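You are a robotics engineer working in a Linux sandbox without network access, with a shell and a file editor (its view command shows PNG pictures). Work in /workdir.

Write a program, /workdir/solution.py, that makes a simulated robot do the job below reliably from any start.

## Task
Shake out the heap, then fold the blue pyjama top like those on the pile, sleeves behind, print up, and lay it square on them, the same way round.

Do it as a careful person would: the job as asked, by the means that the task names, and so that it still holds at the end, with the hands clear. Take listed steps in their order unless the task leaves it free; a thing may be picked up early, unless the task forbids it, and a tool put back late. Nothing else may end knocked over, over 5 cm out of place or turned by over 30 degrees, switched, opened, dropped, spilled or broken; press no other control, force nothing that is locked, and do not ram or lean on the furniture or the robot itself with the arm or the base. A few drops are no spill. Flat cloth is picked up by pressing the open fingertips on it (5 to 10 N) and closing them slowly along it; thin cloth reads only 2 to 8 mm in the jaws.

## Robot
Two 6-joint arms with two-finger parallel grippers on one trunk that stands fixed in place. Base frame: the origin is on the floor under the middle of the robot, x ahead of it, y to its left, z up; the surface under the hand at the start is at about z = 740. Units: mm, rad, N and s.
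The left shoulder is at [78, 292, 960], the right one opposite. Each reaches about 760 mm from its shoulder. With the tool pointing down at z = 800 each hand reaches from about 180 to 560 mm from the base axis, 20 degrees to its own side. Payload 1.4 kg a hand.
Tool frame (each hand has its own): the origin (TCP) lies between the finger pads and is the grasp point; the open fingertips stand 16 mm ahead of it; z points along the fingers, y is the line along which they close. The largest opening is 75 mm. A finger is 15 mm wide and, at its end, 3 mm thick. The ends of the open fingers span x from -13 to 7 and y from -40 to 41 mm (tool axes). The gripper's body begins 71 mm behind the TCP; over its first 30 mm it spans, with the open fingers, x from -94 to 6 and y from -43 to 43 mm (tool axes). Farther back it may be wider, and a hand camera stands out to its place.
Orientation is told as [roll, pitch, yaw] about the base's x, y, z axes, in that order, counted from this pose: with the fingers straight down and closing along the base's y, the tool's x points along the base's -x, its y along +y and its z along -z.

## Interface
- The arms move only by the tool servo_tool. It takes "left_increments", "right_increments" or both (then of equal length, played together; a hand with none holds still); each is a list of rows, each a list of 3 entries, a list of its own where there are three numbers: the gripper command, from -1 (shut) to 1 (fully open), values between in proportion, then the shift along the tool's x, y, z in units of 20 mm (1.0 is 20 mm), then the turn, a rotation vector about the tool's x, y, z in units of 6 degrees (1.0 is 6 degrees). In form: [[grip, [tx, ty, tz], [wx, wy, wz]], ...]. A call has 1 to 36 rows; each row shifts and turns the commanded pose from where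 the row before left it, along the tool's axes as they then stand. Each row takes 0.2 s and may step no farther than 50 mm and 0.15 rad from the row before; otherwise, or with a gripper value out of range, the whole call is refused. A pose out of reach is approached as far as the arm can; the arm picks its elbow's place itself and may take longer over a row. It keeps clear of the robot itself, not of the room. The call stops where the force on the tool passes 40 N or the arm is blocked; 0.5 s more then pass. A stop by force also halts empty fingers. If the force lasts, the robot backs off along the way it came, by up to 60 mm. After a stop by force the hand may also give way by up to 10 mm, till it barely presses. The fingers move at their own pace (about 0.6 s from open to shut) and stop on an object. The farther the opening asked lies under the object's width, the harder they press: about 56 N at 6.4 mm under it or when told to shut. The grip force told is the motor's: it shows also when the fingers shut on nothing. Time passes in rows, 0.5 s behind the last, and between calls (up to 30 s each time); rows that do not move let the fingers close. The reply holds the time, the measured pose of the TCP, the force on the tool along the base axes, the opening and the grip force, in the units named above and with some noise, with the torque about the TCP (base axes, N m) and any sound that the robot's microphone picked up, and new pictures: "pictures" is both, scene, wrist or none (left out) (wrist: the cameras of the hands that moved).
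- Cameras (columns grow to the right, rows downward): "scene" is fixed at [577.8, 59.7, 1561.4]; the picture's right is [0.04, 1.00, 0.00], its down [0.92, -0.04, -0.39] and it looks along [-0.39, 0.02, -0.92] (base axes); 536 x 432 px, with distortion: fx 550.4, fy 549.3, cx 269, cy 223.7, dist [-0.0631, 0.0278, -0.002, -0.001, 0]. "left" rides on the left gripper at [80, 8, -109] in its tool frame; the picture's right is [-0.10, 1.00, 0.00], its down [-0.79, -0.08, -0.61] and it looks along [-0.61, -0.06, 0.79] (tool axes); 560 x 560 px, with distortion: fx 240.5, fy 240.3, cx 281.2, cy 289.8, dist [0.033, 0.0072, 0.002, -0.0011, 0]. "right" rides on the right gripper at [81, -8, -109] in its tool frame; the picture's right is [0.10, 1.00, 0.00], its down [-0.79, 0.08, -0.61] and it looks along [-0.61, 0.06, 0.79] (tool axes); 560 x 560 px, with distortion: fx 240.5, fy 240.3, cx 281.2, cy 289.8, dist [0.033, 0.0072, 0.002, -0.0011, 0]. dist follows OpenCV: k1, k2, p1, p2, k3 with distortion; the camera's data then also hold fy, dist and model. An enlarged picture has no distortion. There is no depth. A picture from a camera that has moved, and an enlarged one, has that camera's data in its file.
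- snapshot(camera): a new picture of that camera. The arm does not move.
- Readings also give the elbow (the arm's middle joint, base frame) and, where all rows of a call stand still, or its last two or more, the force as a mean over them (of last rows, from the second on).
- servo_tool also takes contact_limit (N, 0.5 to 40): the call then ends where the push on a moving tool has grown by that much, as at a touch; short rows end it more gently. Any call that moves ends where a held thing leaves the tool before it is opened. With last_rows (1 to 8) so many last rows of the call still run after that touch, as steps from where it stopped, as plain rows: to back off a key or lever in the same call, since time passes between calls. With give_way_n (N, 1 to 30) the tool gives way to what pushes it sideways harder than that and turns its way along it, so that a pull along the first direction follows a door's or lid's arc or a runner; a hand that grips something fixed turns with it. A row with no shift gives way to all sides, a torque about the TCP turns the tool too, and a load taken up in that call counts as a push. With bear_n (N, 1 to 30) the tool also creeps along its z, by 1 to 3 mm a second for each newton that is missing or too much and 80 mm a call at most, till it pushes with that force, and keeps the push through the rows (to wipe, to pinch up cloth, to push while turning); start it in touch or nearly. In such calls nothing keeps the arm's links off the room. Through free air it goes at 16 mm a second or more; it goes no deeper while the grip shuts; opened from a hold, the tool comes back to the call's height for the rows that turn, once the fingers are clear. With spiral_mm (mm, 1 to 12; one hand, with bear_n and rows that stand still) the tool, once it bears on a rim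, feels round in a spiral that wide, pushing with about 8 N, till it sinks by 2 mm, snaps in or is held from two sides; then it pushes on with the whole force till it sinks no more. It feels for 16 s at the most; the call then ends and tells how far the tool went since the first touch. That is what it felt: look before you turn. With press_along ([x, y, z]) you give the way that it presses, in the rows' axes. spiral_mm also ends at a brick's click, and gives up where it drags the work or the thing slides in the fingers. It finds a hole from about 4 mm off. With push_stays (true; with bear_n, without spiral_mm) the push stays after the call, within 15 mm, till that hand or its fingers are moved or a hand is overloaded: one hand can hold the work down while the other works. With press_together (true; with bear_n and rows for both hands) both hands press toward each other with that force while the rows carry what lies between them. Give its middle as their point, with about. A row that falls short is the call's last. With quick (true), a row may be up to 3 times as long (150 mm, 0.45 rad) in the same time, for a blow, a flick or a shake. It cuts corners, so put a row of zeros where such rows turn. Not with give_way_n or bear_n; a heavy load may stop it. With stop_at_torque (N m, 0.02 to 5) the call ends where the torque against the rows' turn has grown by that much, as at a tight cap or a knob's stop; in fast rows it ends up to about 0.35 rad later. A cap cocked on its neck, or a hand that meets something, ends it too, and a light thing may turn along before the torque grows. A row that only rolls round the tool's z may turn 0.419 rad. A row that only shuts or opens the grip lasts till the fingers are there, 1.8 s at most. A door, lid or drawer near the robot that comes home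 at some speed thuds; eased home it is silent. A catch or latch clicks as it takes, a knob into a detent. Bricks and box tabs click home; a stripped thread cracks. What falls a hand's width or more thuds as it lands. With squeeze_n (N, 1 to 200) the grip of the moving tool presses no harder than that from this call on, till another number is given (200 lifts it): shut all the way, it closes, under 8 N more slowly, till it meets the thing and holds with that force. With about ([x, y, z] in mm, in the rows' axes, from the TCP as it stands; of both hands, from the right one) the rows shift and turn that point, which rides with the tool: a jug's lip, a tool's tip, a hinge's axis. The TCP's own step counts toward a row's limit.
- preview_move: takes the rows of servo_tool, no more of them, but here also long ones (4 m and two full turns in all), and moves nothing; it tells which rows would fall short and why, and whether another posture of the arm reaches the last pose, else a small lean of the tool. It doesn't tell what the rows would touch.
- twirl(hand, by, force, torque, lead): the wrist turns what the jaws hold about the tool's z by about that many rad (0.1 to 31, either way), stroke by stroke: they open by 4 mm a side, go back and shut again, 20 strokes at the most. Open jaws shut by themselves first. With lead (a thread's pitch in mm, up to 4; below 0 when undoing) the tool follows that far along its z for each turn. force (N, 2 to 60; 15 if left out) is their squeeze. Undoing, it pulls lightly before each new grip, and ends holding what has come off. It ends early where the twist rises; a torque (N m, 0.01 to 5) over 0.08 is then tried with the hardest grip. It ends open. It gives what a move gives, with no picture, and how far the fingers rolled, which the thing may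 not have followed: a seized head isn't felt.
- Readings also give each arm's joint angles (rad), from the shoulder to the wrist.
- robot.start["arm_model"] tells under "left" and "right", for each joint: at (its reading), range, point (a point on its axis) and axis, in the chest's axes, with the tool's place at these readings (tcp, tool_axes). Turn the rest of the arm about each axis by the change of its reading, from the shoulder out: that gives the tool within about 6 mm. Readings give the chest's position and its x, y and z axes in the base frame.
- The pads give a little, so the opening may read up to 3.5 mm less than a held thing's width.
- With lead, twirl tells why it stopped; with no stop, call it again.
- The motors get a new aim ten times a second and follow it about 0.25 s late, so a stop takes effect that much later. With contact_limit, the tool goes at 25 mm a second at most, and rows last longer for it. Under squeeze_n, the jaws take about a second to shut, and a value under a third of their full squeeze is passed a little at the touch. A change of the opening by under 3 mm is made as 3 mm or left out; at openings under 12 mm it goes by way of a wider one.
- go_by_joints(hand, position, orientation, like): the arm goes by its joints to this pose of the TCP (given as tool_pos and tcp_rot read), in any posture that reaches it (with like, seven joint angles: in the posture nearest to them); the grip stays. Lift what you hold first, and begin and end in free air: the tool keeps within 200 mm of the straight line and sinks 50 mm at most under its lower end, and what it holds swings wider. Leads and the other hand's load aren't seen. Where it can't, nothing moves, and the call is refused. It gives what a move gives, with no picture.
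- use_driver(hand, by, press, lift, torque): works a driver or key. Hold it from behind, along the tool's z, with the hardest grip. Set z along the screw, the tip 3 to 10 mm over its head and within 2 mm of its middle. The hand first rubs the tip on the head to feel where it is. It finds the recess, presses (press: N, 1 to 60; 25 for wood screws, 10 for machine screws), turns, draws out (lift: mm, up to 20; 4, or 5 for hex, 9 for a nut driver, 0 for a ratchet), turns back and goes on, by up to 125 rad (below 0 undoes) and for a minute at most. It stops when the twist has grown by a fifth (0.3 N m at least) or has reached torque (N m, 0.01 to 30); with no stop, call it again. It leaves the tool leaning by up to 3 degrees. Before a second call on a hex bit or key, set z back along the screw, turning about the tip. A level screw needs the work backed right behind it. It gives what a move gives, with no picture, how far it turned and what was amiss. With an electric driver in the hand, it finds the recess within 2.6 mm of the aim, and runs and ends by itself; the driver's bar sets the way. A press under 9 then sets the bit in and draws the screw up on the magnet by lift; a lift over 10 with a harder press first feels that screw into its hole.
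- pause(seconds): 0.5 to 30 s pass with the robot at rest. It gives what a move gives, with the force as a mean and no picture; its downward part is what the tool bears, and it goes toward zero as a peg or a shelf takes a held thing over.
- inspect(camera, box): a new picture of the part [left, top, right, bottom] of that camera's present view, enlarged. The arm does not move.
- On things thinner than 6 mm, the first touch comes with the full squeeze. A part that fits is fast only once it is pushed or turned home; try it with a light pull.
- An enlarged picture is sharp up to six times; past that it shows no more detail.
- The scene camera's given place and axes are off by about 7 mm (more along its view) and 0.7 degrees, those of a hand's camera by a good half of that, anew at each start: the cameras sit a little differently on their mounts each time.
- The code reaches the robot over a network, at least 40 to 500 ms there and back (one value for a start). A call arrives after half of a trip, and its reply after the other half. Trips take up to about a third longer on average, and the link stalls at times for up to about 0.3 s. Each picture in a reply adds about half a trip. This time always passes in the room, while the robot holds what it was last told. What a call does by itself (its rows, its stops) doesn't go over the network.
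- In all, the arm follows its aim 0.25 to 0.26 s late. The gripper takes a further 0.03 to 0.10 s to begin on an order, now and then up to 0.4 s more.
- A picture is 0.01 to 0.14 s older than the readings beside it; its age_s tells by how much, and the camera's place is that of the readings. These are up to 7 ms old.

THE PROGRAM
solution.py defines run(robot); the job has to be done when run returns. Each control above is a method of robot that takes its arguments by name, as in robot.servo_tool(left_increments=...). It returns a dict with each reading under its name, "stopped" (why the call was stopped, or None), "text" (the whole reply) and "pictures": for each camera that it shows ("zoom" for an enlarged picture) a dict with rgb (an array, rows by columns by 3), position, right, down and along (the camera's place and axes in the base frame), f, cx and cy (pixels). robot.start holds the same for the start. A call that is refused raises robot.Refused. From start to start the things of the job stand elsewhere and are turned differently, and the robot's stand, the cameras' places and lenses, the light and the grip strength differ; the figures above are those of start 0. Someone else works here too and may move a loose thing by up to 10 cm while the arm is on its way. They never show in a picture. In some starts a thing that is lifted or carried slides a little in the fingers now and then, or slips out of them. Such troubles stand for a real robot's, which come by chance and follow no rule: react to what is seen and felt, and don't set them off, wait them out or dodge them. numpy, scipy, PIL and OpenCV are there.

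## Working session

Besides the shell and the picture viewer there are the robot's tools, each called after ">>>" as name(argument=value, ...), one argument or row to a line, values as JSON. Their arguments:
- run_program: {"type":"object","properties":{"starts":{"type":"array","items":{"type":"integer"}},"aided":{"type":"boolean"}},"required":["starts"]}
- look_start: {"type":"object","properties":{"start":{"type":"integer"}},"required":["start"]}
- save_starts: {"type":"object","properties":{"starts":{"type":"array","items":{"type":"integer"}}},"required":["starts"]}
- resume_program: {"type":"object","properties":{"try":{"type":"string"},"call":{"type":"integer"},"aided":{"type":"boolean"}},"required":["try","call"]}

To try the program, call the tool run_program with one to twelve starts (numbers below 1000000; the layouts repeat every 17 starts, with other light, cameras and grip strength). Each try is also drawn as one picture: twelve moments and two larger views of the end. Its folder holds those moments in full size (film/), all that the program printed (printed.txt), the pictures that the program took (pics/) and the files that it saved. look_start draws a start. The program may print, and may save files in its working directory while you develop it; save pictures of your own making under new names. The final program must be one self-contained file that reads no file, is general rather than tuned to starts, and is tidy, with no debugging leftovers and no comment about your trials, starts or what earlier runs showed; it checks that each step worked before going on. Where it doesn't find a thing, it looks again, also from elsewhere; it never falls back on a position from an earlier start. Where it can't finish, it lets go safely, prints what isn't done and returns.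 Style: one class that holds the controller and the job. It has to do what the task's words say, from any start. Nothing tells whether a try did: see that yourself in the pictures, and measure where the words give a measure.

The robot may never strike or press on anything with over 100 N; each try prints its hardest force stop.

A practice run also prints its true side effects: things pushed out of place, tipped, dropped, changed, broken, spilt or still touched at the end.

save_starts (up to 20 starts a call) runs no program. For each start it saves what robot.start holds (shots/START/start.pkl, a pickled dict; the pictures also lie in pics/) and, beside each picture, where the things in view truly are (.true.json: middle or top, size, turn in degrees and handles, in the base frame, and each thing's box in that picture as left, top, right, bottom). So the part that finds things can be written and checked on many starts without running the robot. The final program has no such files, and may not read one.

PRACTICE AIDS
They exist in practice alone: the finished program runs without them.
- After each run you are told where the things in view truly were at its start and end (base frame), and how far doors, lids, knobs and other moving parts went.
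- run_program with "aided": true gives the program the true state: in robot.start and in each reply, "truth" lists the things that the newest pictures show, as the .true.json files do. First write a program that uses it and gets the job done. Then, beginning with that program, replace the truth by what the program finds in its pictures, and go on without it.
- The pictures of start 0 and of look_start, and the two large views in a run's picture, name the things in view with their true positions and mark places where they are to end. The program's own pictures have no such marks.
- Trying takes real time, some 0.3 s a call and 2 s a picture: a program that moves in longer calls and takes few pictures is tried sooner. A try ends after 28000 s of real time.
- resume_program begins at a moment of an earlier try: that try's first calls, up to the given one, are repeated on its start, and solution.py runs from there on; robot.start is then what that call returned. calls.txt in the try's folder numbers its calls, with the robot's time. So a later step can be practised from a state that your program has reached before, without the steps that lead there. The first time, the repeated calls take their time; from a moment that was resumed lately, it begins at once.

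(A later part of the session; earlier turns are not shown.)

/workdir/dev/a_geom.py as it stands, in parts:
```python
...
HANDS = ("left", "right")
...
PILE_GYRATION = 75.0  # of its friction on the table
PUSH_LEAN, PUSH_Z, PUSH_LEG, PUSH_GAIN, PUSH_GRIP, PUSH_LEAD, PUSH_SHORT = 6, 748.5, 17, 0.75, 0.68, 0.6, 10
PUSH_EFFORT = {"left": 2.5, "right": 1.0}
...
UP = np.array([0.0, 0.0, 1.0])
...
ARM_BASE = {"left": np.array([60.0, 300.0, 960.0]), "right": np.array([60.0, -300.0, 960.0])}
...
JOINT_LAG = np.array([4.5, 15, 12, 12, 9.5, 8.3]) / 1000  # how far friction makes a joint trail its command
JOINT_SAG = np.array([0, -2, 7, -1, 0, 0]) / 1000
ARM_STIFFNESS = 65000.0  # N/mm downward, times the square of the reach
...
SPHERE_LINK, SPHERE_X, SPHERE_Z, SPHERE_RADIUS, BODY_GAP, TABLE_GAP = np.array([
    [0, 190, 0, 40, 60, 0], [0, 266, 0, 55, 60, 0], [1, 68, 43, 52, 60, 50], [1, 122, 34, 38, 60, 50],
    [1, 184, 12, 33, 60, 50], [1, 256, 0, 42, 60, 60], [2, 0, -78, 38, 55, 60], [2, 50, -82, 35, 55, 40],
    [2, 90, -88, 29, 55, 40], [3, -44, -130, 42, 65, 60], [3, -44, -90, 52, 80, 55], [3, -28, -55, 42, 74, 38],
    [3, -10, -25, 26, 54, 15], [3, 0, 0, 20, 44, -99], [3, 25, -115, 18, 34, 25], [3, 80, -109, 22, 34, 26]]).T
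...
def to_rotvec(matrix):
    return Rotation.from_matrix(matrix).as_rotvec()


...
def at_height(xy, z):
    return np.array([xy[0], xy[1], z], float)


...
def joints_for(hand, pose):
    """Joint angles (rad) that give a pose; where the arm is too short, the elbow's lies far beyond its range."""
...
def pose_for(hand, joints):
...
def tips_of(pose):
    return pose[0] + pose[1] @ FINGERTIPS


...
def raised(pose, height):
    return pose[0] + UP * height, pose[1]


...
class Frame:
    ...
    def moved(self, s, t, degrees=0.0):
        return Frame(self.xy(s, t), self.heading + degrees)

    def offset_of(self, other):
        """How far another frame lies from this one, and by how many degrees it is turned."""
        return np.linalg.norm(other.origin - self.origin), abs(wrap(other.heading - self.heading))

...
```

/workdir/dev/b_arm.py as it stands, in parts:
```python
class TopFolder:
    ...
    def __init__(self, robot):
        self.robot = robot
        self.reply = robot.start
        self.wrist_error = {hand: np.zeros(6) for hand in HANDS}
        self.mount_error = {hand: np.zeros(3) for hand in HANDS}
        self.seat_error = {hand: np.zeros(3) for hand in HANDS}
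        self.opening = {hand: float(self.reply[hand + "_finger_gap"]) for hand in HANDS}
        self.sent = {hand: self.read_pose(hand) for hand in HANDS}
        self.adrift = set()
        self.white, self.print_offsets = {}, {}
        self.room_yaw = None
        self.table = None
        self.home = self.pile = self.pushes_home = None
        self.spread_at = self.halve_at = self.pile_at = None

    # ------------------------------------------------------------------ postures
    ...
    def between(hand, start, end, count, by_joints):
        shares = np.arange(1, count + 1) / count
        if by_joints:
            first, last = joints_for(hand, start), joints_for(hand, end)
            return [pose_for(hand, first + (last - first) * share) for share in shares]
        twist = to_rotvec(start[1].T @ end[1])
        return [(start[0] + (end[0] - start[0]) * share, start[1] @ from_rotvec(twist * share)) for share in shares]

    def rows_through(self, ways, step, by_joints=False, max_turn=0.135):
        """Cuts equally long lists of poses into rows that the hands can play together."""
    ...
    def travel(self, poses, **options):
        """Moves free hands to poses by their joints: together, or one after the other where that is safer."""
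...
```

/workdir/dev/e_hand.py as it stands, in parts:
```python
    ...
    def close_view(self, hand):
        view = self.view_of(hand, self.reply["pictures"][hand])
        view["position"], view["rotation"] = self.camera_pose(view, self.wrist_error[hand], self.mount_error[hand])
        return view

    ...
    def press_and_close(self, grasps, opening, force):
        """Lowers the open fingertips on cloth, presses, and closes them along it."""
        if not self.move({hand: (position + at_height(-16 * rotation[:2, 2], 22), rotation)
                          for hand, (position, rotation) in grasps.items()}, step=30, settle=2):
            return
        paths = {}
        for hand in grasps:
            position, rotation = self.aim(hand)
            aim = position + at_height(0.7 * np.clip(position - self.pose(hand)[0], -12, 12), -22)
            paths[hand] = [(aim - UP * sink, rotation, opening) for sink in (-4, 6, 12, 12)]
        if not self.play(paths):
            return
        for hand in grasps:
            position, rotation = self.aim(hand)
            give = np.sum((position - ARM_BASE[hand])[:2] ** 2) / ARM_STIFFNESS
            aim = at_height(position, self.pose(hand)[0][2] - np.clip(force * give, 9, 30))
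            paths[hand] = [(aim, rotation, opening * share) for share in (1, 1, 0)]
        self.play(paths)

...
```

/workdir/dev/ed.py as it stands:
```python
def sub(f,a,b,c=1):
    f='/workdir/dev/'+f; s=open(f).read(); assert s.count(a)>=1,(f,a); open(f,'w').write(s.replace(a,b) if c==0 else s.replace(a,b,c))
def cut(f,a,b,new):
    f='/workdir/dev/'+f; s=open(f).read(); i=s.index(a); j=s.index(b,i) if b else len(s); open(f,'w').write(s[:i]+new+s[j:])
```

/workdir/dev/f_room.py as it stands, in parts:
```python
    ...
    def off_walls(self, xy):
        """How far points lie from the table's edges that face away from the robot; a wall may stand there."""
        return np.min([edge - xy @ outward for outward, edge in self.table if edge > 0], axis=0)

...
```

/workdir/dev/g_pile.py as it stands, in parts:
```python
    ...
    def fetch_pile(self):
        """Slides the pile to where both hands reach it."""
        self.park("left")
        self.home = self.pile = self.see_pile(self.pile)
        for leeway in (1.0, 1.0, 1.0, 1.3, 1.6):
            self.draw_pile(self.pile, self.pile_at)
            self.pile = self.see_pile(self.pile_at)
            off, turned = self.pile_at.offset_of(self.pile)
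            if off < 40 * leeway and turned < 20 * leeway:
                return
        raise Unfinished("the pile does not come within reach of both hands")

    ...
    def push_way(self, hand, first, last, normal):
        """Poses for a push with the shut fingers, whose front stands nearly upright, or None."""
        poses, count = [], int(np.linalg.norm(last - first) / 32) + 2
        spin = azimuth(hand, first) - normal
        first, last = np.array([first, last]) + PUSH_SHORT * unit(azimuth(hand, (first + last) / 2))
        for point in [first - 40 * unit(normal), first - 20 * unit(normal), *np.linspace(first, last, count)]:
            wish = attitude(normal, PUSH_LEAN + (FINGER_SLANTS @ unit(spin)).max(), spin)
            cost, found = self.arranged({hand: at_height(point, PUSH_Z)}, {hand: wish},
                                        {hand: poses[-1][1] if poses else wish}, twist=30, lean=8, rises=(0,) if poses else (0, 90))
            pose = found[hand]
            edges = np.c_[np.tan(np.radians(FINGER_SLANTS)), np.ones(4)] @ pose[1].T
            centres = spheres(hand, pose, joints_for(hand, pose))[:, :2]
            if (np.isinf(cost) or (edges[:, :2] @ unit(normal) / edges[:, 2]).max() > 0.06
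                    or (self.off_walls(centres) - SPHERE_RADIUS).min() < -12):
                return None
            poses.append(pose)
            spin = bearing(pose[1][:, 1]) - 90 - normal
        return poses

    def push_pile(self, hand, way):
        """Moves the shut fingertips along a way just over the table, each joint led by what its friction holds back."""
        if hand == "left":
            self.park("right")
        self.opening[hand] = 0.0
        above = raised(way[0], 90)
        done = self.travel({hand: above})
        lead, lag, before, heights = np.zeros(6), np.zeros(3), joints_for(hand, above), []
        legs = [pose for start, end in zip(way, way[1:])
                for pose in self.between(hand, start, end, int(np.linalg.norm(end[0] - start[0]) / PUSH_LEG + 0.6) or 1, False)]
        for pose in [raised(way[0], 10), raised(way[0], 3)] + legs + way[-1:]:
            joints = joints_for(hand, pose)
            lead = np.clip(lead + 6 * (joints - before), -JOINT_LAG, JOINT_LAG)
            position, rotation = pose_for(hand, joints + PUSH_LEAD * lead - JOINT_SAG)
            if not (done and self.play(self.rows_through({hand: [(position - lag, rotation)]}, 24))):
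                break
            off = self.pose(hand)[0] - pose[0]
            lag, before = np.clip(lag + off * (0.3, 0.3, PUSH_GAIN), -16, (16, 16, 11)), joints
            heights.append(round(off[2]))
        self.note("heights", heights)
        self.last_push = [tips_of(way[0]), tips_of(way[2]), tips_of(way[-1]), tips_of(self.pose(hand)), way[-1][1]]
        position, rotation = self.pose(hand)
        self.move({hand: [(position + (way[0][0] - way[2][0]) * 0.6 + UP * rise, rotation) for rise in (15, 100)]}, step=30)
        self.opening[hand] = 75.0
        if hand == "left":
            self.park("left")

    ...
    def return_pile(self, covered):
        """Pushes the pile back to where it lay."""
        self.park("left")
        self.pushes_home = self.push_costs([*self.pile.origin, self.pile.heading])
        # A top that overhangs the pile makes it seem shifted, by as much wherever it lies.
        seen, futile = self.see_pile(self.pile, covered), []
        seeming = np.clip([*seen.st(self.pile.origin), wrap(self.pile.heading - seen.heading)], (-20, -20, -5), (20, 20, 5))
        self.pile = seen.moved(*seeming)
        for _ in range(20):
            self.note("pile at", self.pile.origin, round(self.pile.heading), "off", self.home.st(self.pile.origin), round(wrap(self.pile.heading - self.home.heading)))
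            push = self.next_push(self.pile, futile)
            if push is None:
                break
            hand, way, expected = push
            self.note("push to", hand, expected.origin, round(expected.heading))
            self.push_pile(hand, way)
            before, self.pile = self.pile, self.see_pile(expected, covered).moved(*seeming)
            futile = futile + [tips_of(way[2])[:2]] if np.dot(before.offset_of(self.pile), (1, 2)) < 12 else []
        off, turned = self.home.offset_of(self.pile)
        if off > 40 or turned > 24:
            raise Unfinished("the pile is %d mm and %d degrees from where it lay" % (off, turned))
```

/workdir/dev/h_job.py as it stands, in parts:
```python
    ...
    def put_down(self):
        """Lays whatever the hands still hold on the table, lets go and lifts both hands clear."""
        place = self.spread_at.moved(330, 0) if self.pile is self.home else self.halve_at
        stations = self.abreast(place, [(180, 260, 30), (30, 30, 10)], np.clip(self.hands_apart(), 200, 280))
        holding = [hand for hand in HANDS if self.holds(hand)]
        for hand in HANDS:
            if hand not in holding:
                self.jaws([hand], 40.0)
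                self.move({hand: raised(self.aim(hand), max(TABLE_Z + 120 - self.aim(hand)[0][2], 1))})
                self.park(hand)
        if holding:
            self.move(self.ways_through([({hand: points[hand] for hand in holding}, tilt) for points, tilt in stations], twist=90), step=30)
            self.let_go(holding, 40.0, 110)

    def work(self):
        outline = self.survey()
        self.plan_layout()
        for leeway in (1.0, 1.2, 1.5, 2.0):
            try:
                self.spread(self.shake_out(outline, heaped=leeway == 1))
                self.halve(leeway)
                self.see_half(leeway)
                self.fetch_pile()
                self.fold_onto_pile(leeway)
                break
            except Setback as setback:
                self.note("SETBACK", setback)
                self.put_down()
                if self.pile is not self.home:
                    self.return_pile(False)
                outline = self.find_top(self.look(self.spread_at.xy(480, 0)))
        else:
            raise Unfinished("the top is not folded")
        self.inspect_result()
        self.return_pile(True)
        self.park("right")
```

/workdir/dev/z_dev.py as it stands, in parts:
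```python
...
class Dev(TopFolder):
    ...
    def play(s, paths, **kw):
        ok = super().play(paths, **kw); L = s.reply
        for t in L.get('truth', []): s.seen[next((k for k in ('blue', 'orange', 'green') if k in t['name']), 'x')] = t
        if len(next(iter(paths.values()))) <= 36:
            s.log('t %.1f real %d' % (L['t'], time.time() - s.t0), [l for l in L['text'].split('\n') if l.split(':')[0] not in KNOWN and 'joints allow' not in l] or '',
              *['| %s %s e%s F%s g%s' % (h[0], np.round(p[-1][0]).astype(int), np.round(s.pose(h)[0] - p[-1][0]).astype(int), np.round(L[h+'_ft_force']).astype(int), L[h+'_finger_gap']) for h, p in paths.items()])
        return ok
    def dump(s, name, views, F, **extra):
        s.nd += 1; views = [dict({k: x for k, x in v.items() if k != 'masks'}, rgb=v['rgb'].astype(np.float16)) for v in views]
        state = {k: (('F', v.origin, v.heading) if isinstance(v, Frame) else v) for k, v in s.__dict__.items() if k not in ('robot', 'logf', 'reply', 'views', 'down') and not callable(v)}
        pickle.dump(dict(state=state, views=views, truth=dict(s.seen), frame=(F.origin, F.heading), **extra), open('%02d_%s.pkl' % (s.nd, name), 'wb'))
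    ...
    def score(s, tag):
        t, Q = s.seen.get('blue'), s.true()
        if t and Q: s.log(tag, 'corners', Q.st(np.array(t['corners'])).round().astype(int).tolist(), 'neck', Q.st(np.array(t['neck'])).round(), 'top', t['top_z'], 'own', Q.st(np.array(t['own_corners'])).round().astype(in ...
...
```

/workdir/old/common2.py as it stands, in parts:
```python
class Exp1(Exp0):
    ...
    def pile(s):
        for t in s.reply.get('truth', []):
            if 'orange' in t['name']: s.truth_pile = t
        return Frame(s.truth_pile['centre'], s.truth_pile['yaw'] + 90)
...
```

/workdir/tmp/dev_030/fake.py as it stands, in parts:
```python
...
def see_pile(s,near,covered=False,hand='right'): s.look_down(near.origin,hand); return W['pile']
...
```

View /workdir/tmp/a.png

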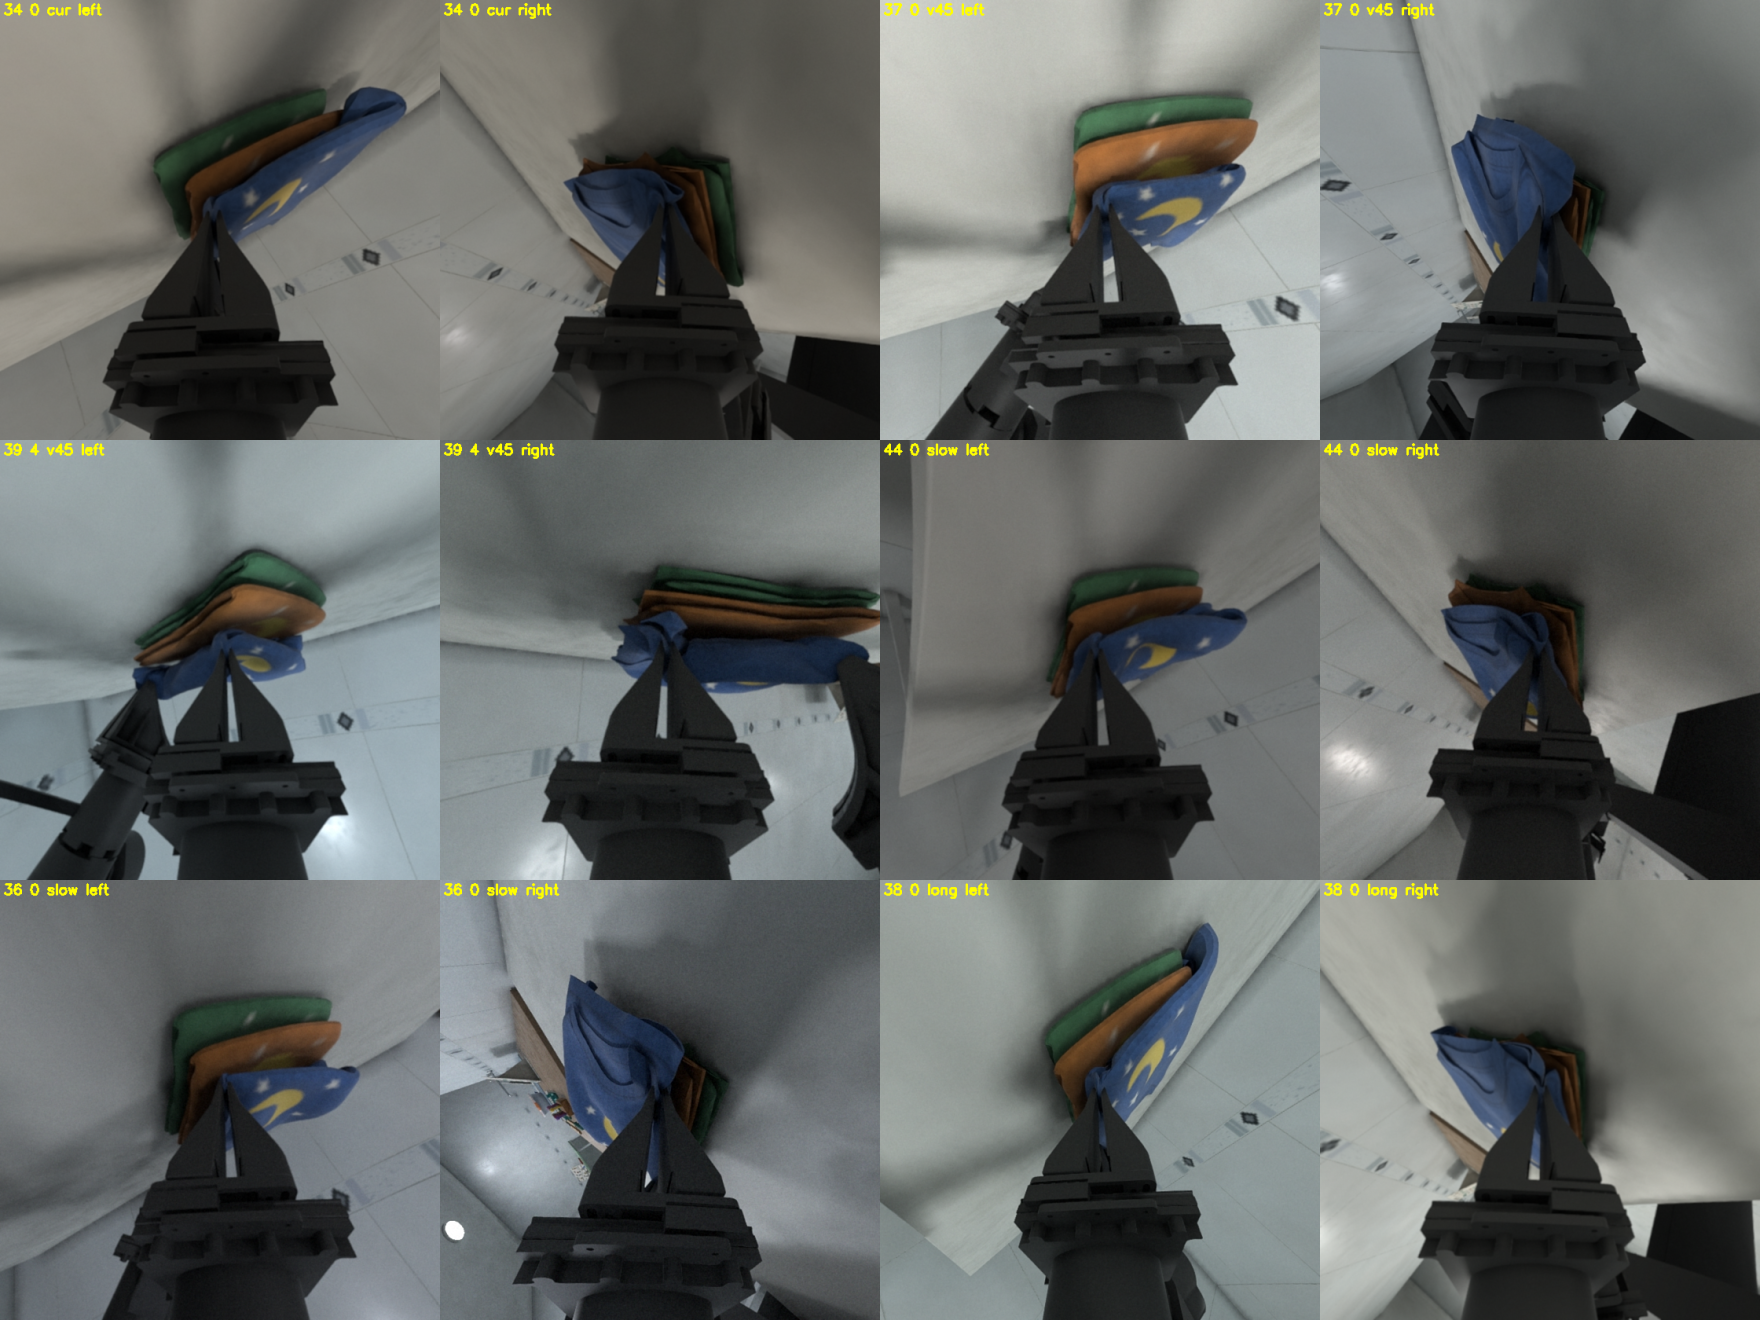

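```bash
cd /workdir && cat > tmp/e.py <<'EOF'
exec(open('/workdir/dev/ed.py').read())
cut('g_pile.py','        above = raised(way[0], 90)','        self.note("heights"','''        before = joints_for(hand, raised(way[0], 90))
        done = self.travel({hand: raised(way[0], 90)})
        legs = [pose for start, end in zip(way, way[1:])
                for pose in self.between(hand, start, end, max(round(np.linalg.norm(end[0] - start[0]) / PUSH_LEG), 1), False)]
        lead, lag, heights = np.zeros(6), np.zeros(3), []
        for index, pose in enumerate(way[:1] + legs + way[-1:]):
            joints = joints_for(hand, pose)
            lead, before = np.clip(lead + 6 * (joints - before), -JOINT_LAG, JOINT_LAG), joints
            position, rotation = pose_for(hand, joints + PUSH_LEAD * lead - JOINT_SAG)
            if not (done and self.play(self.rows_through({hand: [(position - lag, rotation)]}, 24))):
                break
            off = self.pose(hand)[0] - pose[0]
            # What friction holds back on the way down is let go as soon as the hand moves sideways.
            gain = 1.0 if off[2] < 0 else PUSH_GAIN if index else 0.0
            lag = np.clip(lag + off * (0.3, 0.3, gain), -16, (16, 16, 11))
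            heights.append(round(off[2]))
''')
sub('g_pile.py','''                    or (self.off_walls(centres) - SPHERE_RADIUS).min() < -12):''','''                    or (self.off_walls(centres) - SPHERE_RADIUS).min() < -12
                    or poses and np.linalg.norm(to_rotvec(poses[-1][1].T @ pose[1])) > 0.3):''')
sub('a_geom.py','6, 748.5, 17, 0.75,','6, 748.5, 17, 0.65,')
cut('e_hand.py','        paths = {}\n        for hand in grasps:\n            position, rotation = self.aim(hand)\n            aim = position + at','        self.play(paths)\n\n    def pinch','''        paths, gives = {}, {hand: np.sum((pose[0] - ARM_BASE[hand])[:2] ** 2) / ARM_STIFFNESS for hand, pose in grasps.items()}
        for hand in grasps:
            position, rotation = self.aim(hand)
            aim = position + at_height(0.7 * np.clip(position - self.pose(hand)[0], -12, 12), -22)
            paths[hand] = [(aim - UP * share * min(8 * gives[hand], 12), rotation, opening) for share in (-0.3, 0.5, 1, 1)]
        if not self.play(paths):
            return
        for hand in grasps:
            position, rotation = self.aim(hand)
            aim = at_height(position, self.pose(hand)[0][2] - np.clip(force * gives[hand], 6, 30))
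            paths[hand] = [(aim, rotation, opening * share) for share in (1, 1, 0)]
''')
EOF
python3 tmp/e.py; cat dev/ed.py; sed -n '/def push_pile/,/def next_push/p' dev/g_pile.py; sed -n '/def press_and_close/,/def pinch/p' dev/e_hand.py; cat dev/exp16.py
```

```text
def sub(f,a,b,c=1):
    f='/workdir/dev/'+f; s=open(f).read(); assert s.count(a)>=1,(f,a); open(f,'w').write(s.replace(a,b) if c==0 else s.replace(a,b,c))
def cut(f,a,b,new):
    f='/workdir/dev/'+f; s=open(f).read(); i=s.index(a); j=s.index(b,i) if b else len(s); open(f,'w').write(s[:i]+new+s[j:])
    def push_pile(self, hand, way):
        """Moves the shut fingertips along a way just over the table, each joint led by what its friction holds back."""
        if hand == "left":
            self.park("right")
        self.opening[hand] = 0.0
        before = joints_for(hand, raised(way[0], 90))
        done = self.travel({hand: raised(way[0], 90)})
        legs = [pose for start, end in zip(way, way[1:])
                for pose in self.between(hand, start, end, max(round(np.linalg.norm(end[0] - start[0]) / PUSH_LEG), 1), False)]
        lead, lag, heights = np.zeros(6), np.zeros(3), []
        for index, pose in enumerate(way[:1] + legs + way[-1:]):
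            joints = joints_for(hand, pose)
            lead, before = np.clip(lead + 6 * (joints - before), -JOINT_LAG, JOINT_LAG), joints
            position, rotation = pose_for(hand, joints + PUSH_LEAD * lead - JOINT_SAG)
            if not (done and self.play(self.rows_through({hand: [(position - lag, rotation)]}, 24))):
                break
            off = self.pose(hand)[0] - pose[0]
            # What friction holds back on the way down is let go as soon as the hand moves sideways.
            gain = 1.0 if off[2] < 0 else PUSH_GAIN if index else 0.0
            lag = np.clip(lag + off * (0.3, 0.3, gain), -16, (16, 16, 11))
            heights.append(round(off[2]))
        self.note("heights", heights)
        self.last_push = [tips_of(way[0]), tips_of(way[2]), tips_of(way[-1]), tips_of(self.pose(hand)), way[-1][1]]
        position, rotation = self.pose(hand)
        self.move({hand: [(position + (way[0][0] - way[2][0]) * 0.6 + UP * rise, rotation) for rise in (15, 100)]}, step=30)
        self.opening[hand] = 75.0
        if hand == "left":
            self.park("left")

    def next_push(self, pile, futile):
    def press_and_close(self, grasps, opening, force):
        """Lowers the open fingertips on cloth, presses, and closes them along it."""
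        if not self.move({hand: (position + at_height(-16 * rotation[:2, 2], 22), rotation)
                          for hand, (position, rotation) in grasps.items()}, step=30, settle=2):
            return
        paths, gives = {}, {hand: np.sum((pose[0] - ARM_BASE[hand])[:2] ** 2) / ARM_STIFFNESS for hand, pose in grasps.items()}
        for hand in grasps:
            position, rotation = self.aim(hand)
            aim = position + at_height(0.7 * np.clip(position - self.pose(hand)[0], -12, 12), -22)
            paths[hand] = [(aim - UP * share * min(8 * gives[hand], 12), rotation, opening) for share in (-0.3, 0.5, 1, 1)]
        if not self.play(paths):
            return
        for hand in grasps:
            position, rotation = self.aim(hand)
            aim = at_height(position, self.pose(hand)[0][2] - np.clip(force * gives[hand], 6, 30))
            paths[hand] = [(aim, rotation, opening * share) for share in (1, 1, 0)]
        self.play(paths)

    def pinch(self, grasps, outline, opening, hover=70.0, force=7.0, spread=22, by_print=None):
PUSH = True
class Exp(Dev):
    def return_pile(s, covered):
        if PUSH or not covered: super().return_pile(covered)
VAR = {}
```

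```bash
cd /workdir && cat > tmp/e.py <<'EOF'
exec(open('/workdir/dev/ed.py').read())
sub('b_arm.py','        self.home = self.pile = self.pushes_home = None\n','        self.home = self.pile = self.pushes_home = None\n        self.pile_away = False\n')
sub('g_pile.py','''        self.home = self.pile = self.see_pile(self.pile)
''','''        seen = self.see_pile(self.pile)
        self.home, self.pile, self.pile_away = seen if self.pile is self.home else self.home, seen, True
''')
sub('g_pile.py','''        off, turned = self.home.offset_of(self.pile)
        if off > 40''','''        self.pile_away = False
        off, turned = self.home.offset_of(self.pile)
        if off > 40''')
sub('h_job.py','self.spread_at.moved(330, 0) if self.pile is self.home else self.halve_at','self.halve_at if self.pile_away else self.spread_at.moved(330, 0)')
sub('h_job.py','if self.pile is not self.home:','if self.pile_away:')
EOF
python3 tmp/e.py
cat > dev/exp16.py <<'EOF'
PUSH = True
class Exp(Dev):
    def return_pile(s, covered):
        if PUSH or not covered: super().return_pile(covered)
    def lay_on_pile(s, *a):
        super().lay_on_pile(*a)
        s.play({h: [s.aim(h) + (0.0,)] for h in HANDS}, pictures='both'); s.score('LAY')
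        s.dump('lay', [s.close_view(h) for h in HANDS], s.pile.moved(114.5, 0, 180), tips={h: tips_of(s.pose(h)) for h in HANDS})
VAR = {}
EOF
bash dev/mk.sh exp16; for k in 51 52 53; do OMP_NUM_THREADS=1 python3 dev/fake.py $k 2>&1 | tail -3; done
```

```text
51 t 198 gap [ 15. 112.] pushes 4 []
52 t 291 gap [ 11. 126.] pushes 9 []
53 t 253 gap [ 22. 117.] pushes 7 []
```

>>> run_program(
  starts=[51,52,53,54,55,56,58,59,60,61,65,66],
  aided=true,
)

```text
start 51: the program ran to its end; ended at 293 s after 143 calls; force stops 0; side effects: none; picture: runs/043_start51/film.png
truly, at the start (base frame, mm): blue pyjama top middle [461.0, 95.0, 771.0], its own corners (two of the hem, then the upper outer ends) [[383.0, 87.0, 741.0], [456.0, 97.0, 742.0], [514.0, -6.0, 741.0], [406.0, 169.0, 741.0]], the middle of its top edge [546.0, 72.0, 745.0], 20% lying open
truly, at the end (base frame, mm): blue pyjama top middle [518.0, -517.0, 797.0], its own corners (two of the hem, then the upper outer ends) [[623.0, -528.0, 783.0], [627.0, -571.0, 783.0], [534.0, -496.0, 796.0], [496.0, -536.0, 782.0]], the middle of its top edge [616.0, -509.0, 795.0], 26% lying open; folded orange pyjama top middle [533.0, -513.0, 771.0], turned -100.0 degrees

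start 52: the program ran to its end; ended at 412 s after 225 calls; force stops 0; side effects: none; picture: runs/043_start52/film.png
truly, at the start (base frame, mm): blue pyjama top middle [393.0, -330.0, 771.0], its own corners (two of the hem, then the upper outer ends) [[326.0, -289.0, 741.0], [390.0, -325.0, 742.0], [373.0, -442.0, 741.0], [395.0, -238.0, 741.0]], the middle of its top edge [446.0, -401.0, 745.0], 21% lying open
truly, at the end (base frame, mm): blue pyjama top middle [-60.0, -859.0, 795.0], its own corners (two of the hem, then the upper outer ends) [[50.0, -828.0, 783.0], [37.0, -942.0, 788.0], [-62.0, -839.0, 797.0], [-70.0, -863.0, 783.0]], the middle of its top edge [37.0, -884.0, 791.0], 30% lying open; folded orange pyjama top middle [-47.0, -849.0, 771.0], turned -99.0 degrees; folded green pyjama top middle [-50.0, -846.0, 750.0], turned -103.0 degrees

start 53: the program ran to its end; ended at 375 s after 202 calls; force stops 1, the hardest at 40 N; side effects: none; picture: runs/043_start53/film.png
truly, at the start (base frame, mm): blue pyjama top middle [428.0, 15.0, 771.0], its own corners (two of the hem, then the upper outer ends) [[379.0, 75.0, 741.0], [427.0, 20.0, 742.0], [373.0, -85.0, 741.0], [461.0, 102.0, 741.0]], the middle of its top edge [456.0, -69.0, 745.0], 21% lying open
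truly, at the end (base frame, mm): blue pyjama top middle [43.0, -597.0, 795.0], its own corners (two of the hem, then the upper outer ends) [[75.0, -694.0, 783.0], [8.0, -686.0, 791.0], [96.0, -610.0, 795.0], [32.0, -613.0, 787.0]], the middle of its top edge [59.0, -701.0, 792.0], 28% lying open

start 54: the program ran to its end; ended at 386 s after 167 calls; force stops 0; side effects: none; picture: runs/043_start54/film.png
truly, at the start (base frame, mm): blue pyjama top middle [360.0, 139.0, 771.0], its own corners (two of the hem, then the upper outer ends) [[291.0, 101.0, 741.0], [354.0, 139.0, 742.0], [447.0, 66.0, 741.0], [280.0, 186.0, 741.0]], the middle of its top edge [447.0, 151.0, 745.0], 21% lying open
truly, at the end (base frame, mm): blue pyjama top middle [387.0, -514.0, 798.0], its own corners (two of the hem, then the upper outer ends) [[484.0, -575.0, 773.0], [444.0, -604.0, 790.0], [409.0, -518.0, 801.0], [358.0, -494.0, 782.0]], the middle of its top edge [489.0, -547.0, 793.0], 28% lying open; folded orange pyjama top middle [386.0, -504.0, 771.0], turned -124.0 degrees; folded green pyjama top middle [387.0, -503.0, 750.0], turned -127.0 degrees

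start 55: the program ran to its end; ended at 302 s after 161 calls; force stops 0; side effects: none; picture: runs/043_start55/film.png
truly, at the start (base frame, mm): blue pyjama top middle [475.0, 56.0, 771.0], its own corners (two of the hem, then the upper outer ends) [[398.0, 42.0, 741.0], [470.0, 58.0, 742.0], [536.0, -40.0, 741.0], [414.0, 126.0, 741.0]], the middle of its top edge [562.0, 40.0, 745.0], 21% lying open
truly, at the end (base frame, mm): blue pyjama top middle [418.0, -599.0, 796.0], its own corners (two of the hem, then the upper outer ends) [[526.0, -595.0, 783.0], [511.0, -660.0, 783.0], [485.0, -593.0, 790.0], [407.0, -631.0, 782.0]], the middle of its top edge [521.0, -619.0, 796.0], 27% lying open

start 56: the program ran to its end; ended at 331 s after 176 calls; force stops 0; side effects: none; picture: runs/043_start56/film.png
truly, at the start (base frame, mm): blue pyjama top middle [436.0, 78.0, 771.0], its own corners (two of the hem, then the upper outer ends) [[358.0, 70.0, 741.0], [431.0, 80.0, 742.0], [488.0, -23.0, 741.0], [381.0, 153.0, 741.0]], the middle of its top edge [521.0, 55.0, 745.0], 20% lying open
truly, at the end (base frame, mm): blue pyjama top middle [345.0, -703.0, 794.0], its own corners (two of the hem, then the upper outer ends) [[457.0, -707.0, 783.0], [440.0, -784.0, 788.0], [395.0, -679.0, 797.0], [333.0, -731.0, 783.0]], the middle of its top edge [439.0, -724.0, 790.0], 30% lying open

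start 58: the program ran to its end; ended at 389 s after 180 calls; force stops 0; side effects: none; picture: runs/043_start58/film.png
truly, at the start (base frame, mm): blue pyjama top middle [496.0, 72.0, 771.0], its own corners (two of the hem, then the upper outer ends) [[459.0, 140.0, 741.0], [496.0, 77.0, 742.0], [422.0, -15.0, 741.0], [544.0, 151.0, 741.0]], the middle of its top edge [507.0, -16.0, 745.0], 20% lying open
truly, at the end (base frame, mm): blue pyjama top middle [31.0, -559.0, 794.0], its own corners (two of the hem, then the upper outer ends) [[137.0, -551.0, 783.0], [127.0, -606.0, 783.0], [91.0, -574.0, 782.0], [27.0, -595.0, 783.0]], the middle of its top edge [137.0, -576.0, 792.0], 29% lying open

start 59: the program ran to its end; ended at 357 s after 159 calls; force stops 0; side effects: none; picture: runs/043_start59/film.png
truly, at the start (base frame, mm): blue pyjama top middle [493.0, 34.0, 771.0], its own corners (two of the hem, then the upper outer ends) [[421.0, 4.0, 741.0], [488.0, 35.0, 742.0], [572.0, -48.0, 741.0], [420.0, 90.0, 741.0]], the middle of its top edge [582.0, 36.0, 745.0], 21% lying open
truly, at the end (base frame, mm): blue pyjama top middle [509.0, -591.0, 799.0], its own corners (two of the hem, then the upper outer ends) [[592.0, -547.0, 783.0], [597.0, -568.0, 787.0], [526.0, -537.0, 794.0], [527.0, -622.0, 782.0]], the middle of its top edge [605.0, -541.0, 790.0], 27% lying open

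start 60: the program ran to its end; ended at 323 s after 151 calls; force stops 0; side effects: none; picture: runs/043_start60/film.png
truly, at the start (base frame, mm): blue pyjama top middle [443.0, 264.0, 771.0], its own corners (two of the hem, then the upper outer ends) [[382.0, 216.0, 741.0], [437.0, 263.0, 742.0], [541.0, 207.0, 741.0], [357.0, 298.0, 741.0]], the middle of its top edge [528.0, 290.0, 745.0], 20% lying open; folded green pyjama top middle [769.0, -234.0, 750.0], turned -44.0 degrees; folded orange pyjama top middle [772.0, -237.0, 771.0], turned -42.0 degrees
truly, at the end (base frame, mm): blue pyjama top middle [728.0, -234.0, 797.0], its own corners (two of the hem, then the upper outer ends) [[811.0, -163.0, 784.0], [822.0, -164.0, 783.0], [742.0, -192.0, 798.0], [732.0, -260.0, 790.0]], the middle of its top edge [785.0, -155.0, 797.0], 27% lying open

start 61: the program ran to its end; ended at 421 s after 192 calls; force stops 0; side effects: none; picture: runs/043_start61/film.png
truly, at the start (base frame, mm): blue pyjama top middle [433.0, 95.0, 771.0], its own corners (two of the hem, then the upper outer ends) [[355.0, 85.0, 741.0], [427.0, 97.0, 742.0], [487.0, -4.0, 741.0], [376.0, 169.0, 741.0]], the middle of its top edge [519.0, 74.0, 745.0], 20% lying open
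truly, at the end (base frame, mm): blue pyjama top middle [540.0, -663.0, 794.0], its own corners (two of the hem, then the upper outer ends) [[624.0, -616.0, 785.0], [647.0, -671.0, 785.0], [577.0, -635.0, 784.0], [564.0, -689.0, 783.0]], the middle of its top edge [643.0, -634.0, 789.0], 28% lying open

start 65: the program ran to its end; ended at 313 s after 149 calls; force stops 0; side effects: none; picture: runs/043_start65/film.png
truly, at the start (base frame, mm): blue pyjama top middle [373.0, 100.0, 771.0], its own corners (two of the hem, then the upper outer ends) [[295.0, 90.0, 741.0], [367.0, 102.0, 742.0], [428.0, 1.0, 741.0], [315.0, 173.0, 741.0]], the middle of its top edge [459.0, 79.0, 745.0], 20% lying open
truly, at the end (base frame, mm): blue pyjama top middle [490.0, -703.0, 796.0], its own corners (two of the hem, then the upper outer ends) [[608.0, -729.0, 774.0], [565.0, -785.0, 782.0], [541.0, -695.0, 797.0], [473.0, -735.0, 783.0]], the middle of its top edge [580.0, -732.0, 790.0], 28% lying open

start 66: the program ran to its end; ended at 361 s after 185 calls; force stops 0; side effects: none; picture: runs/043_start66/film.png
truly, at the start (base frame, mm): blue pyjama top middle [399.0, 142.0, 771.0], its own corners (two of the hem, then the upper outer ends) [[324.0, 163.0, 741.0], [395.0, 146.0, 742.0], [411.0, 29.0, 741.0], [375.0, 232.0, 741.0]], the middle of its top edge [470.0, 90.0, 745.0], 20% lying open
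truly, at the end (base frame, mm): blue pyjama top middle [418.0, -669.0, 796.0], its own corners (two of the hem, then the upper outer ends) [[528.0, -680.0, 783.0], [499.0, -727.0, 787.0], [465.0, -660.0, 797.0], [416.0, -693.0, 783.0]], the middle of its top edge [515.0, -703.0, 794.0], 29% lying open
```

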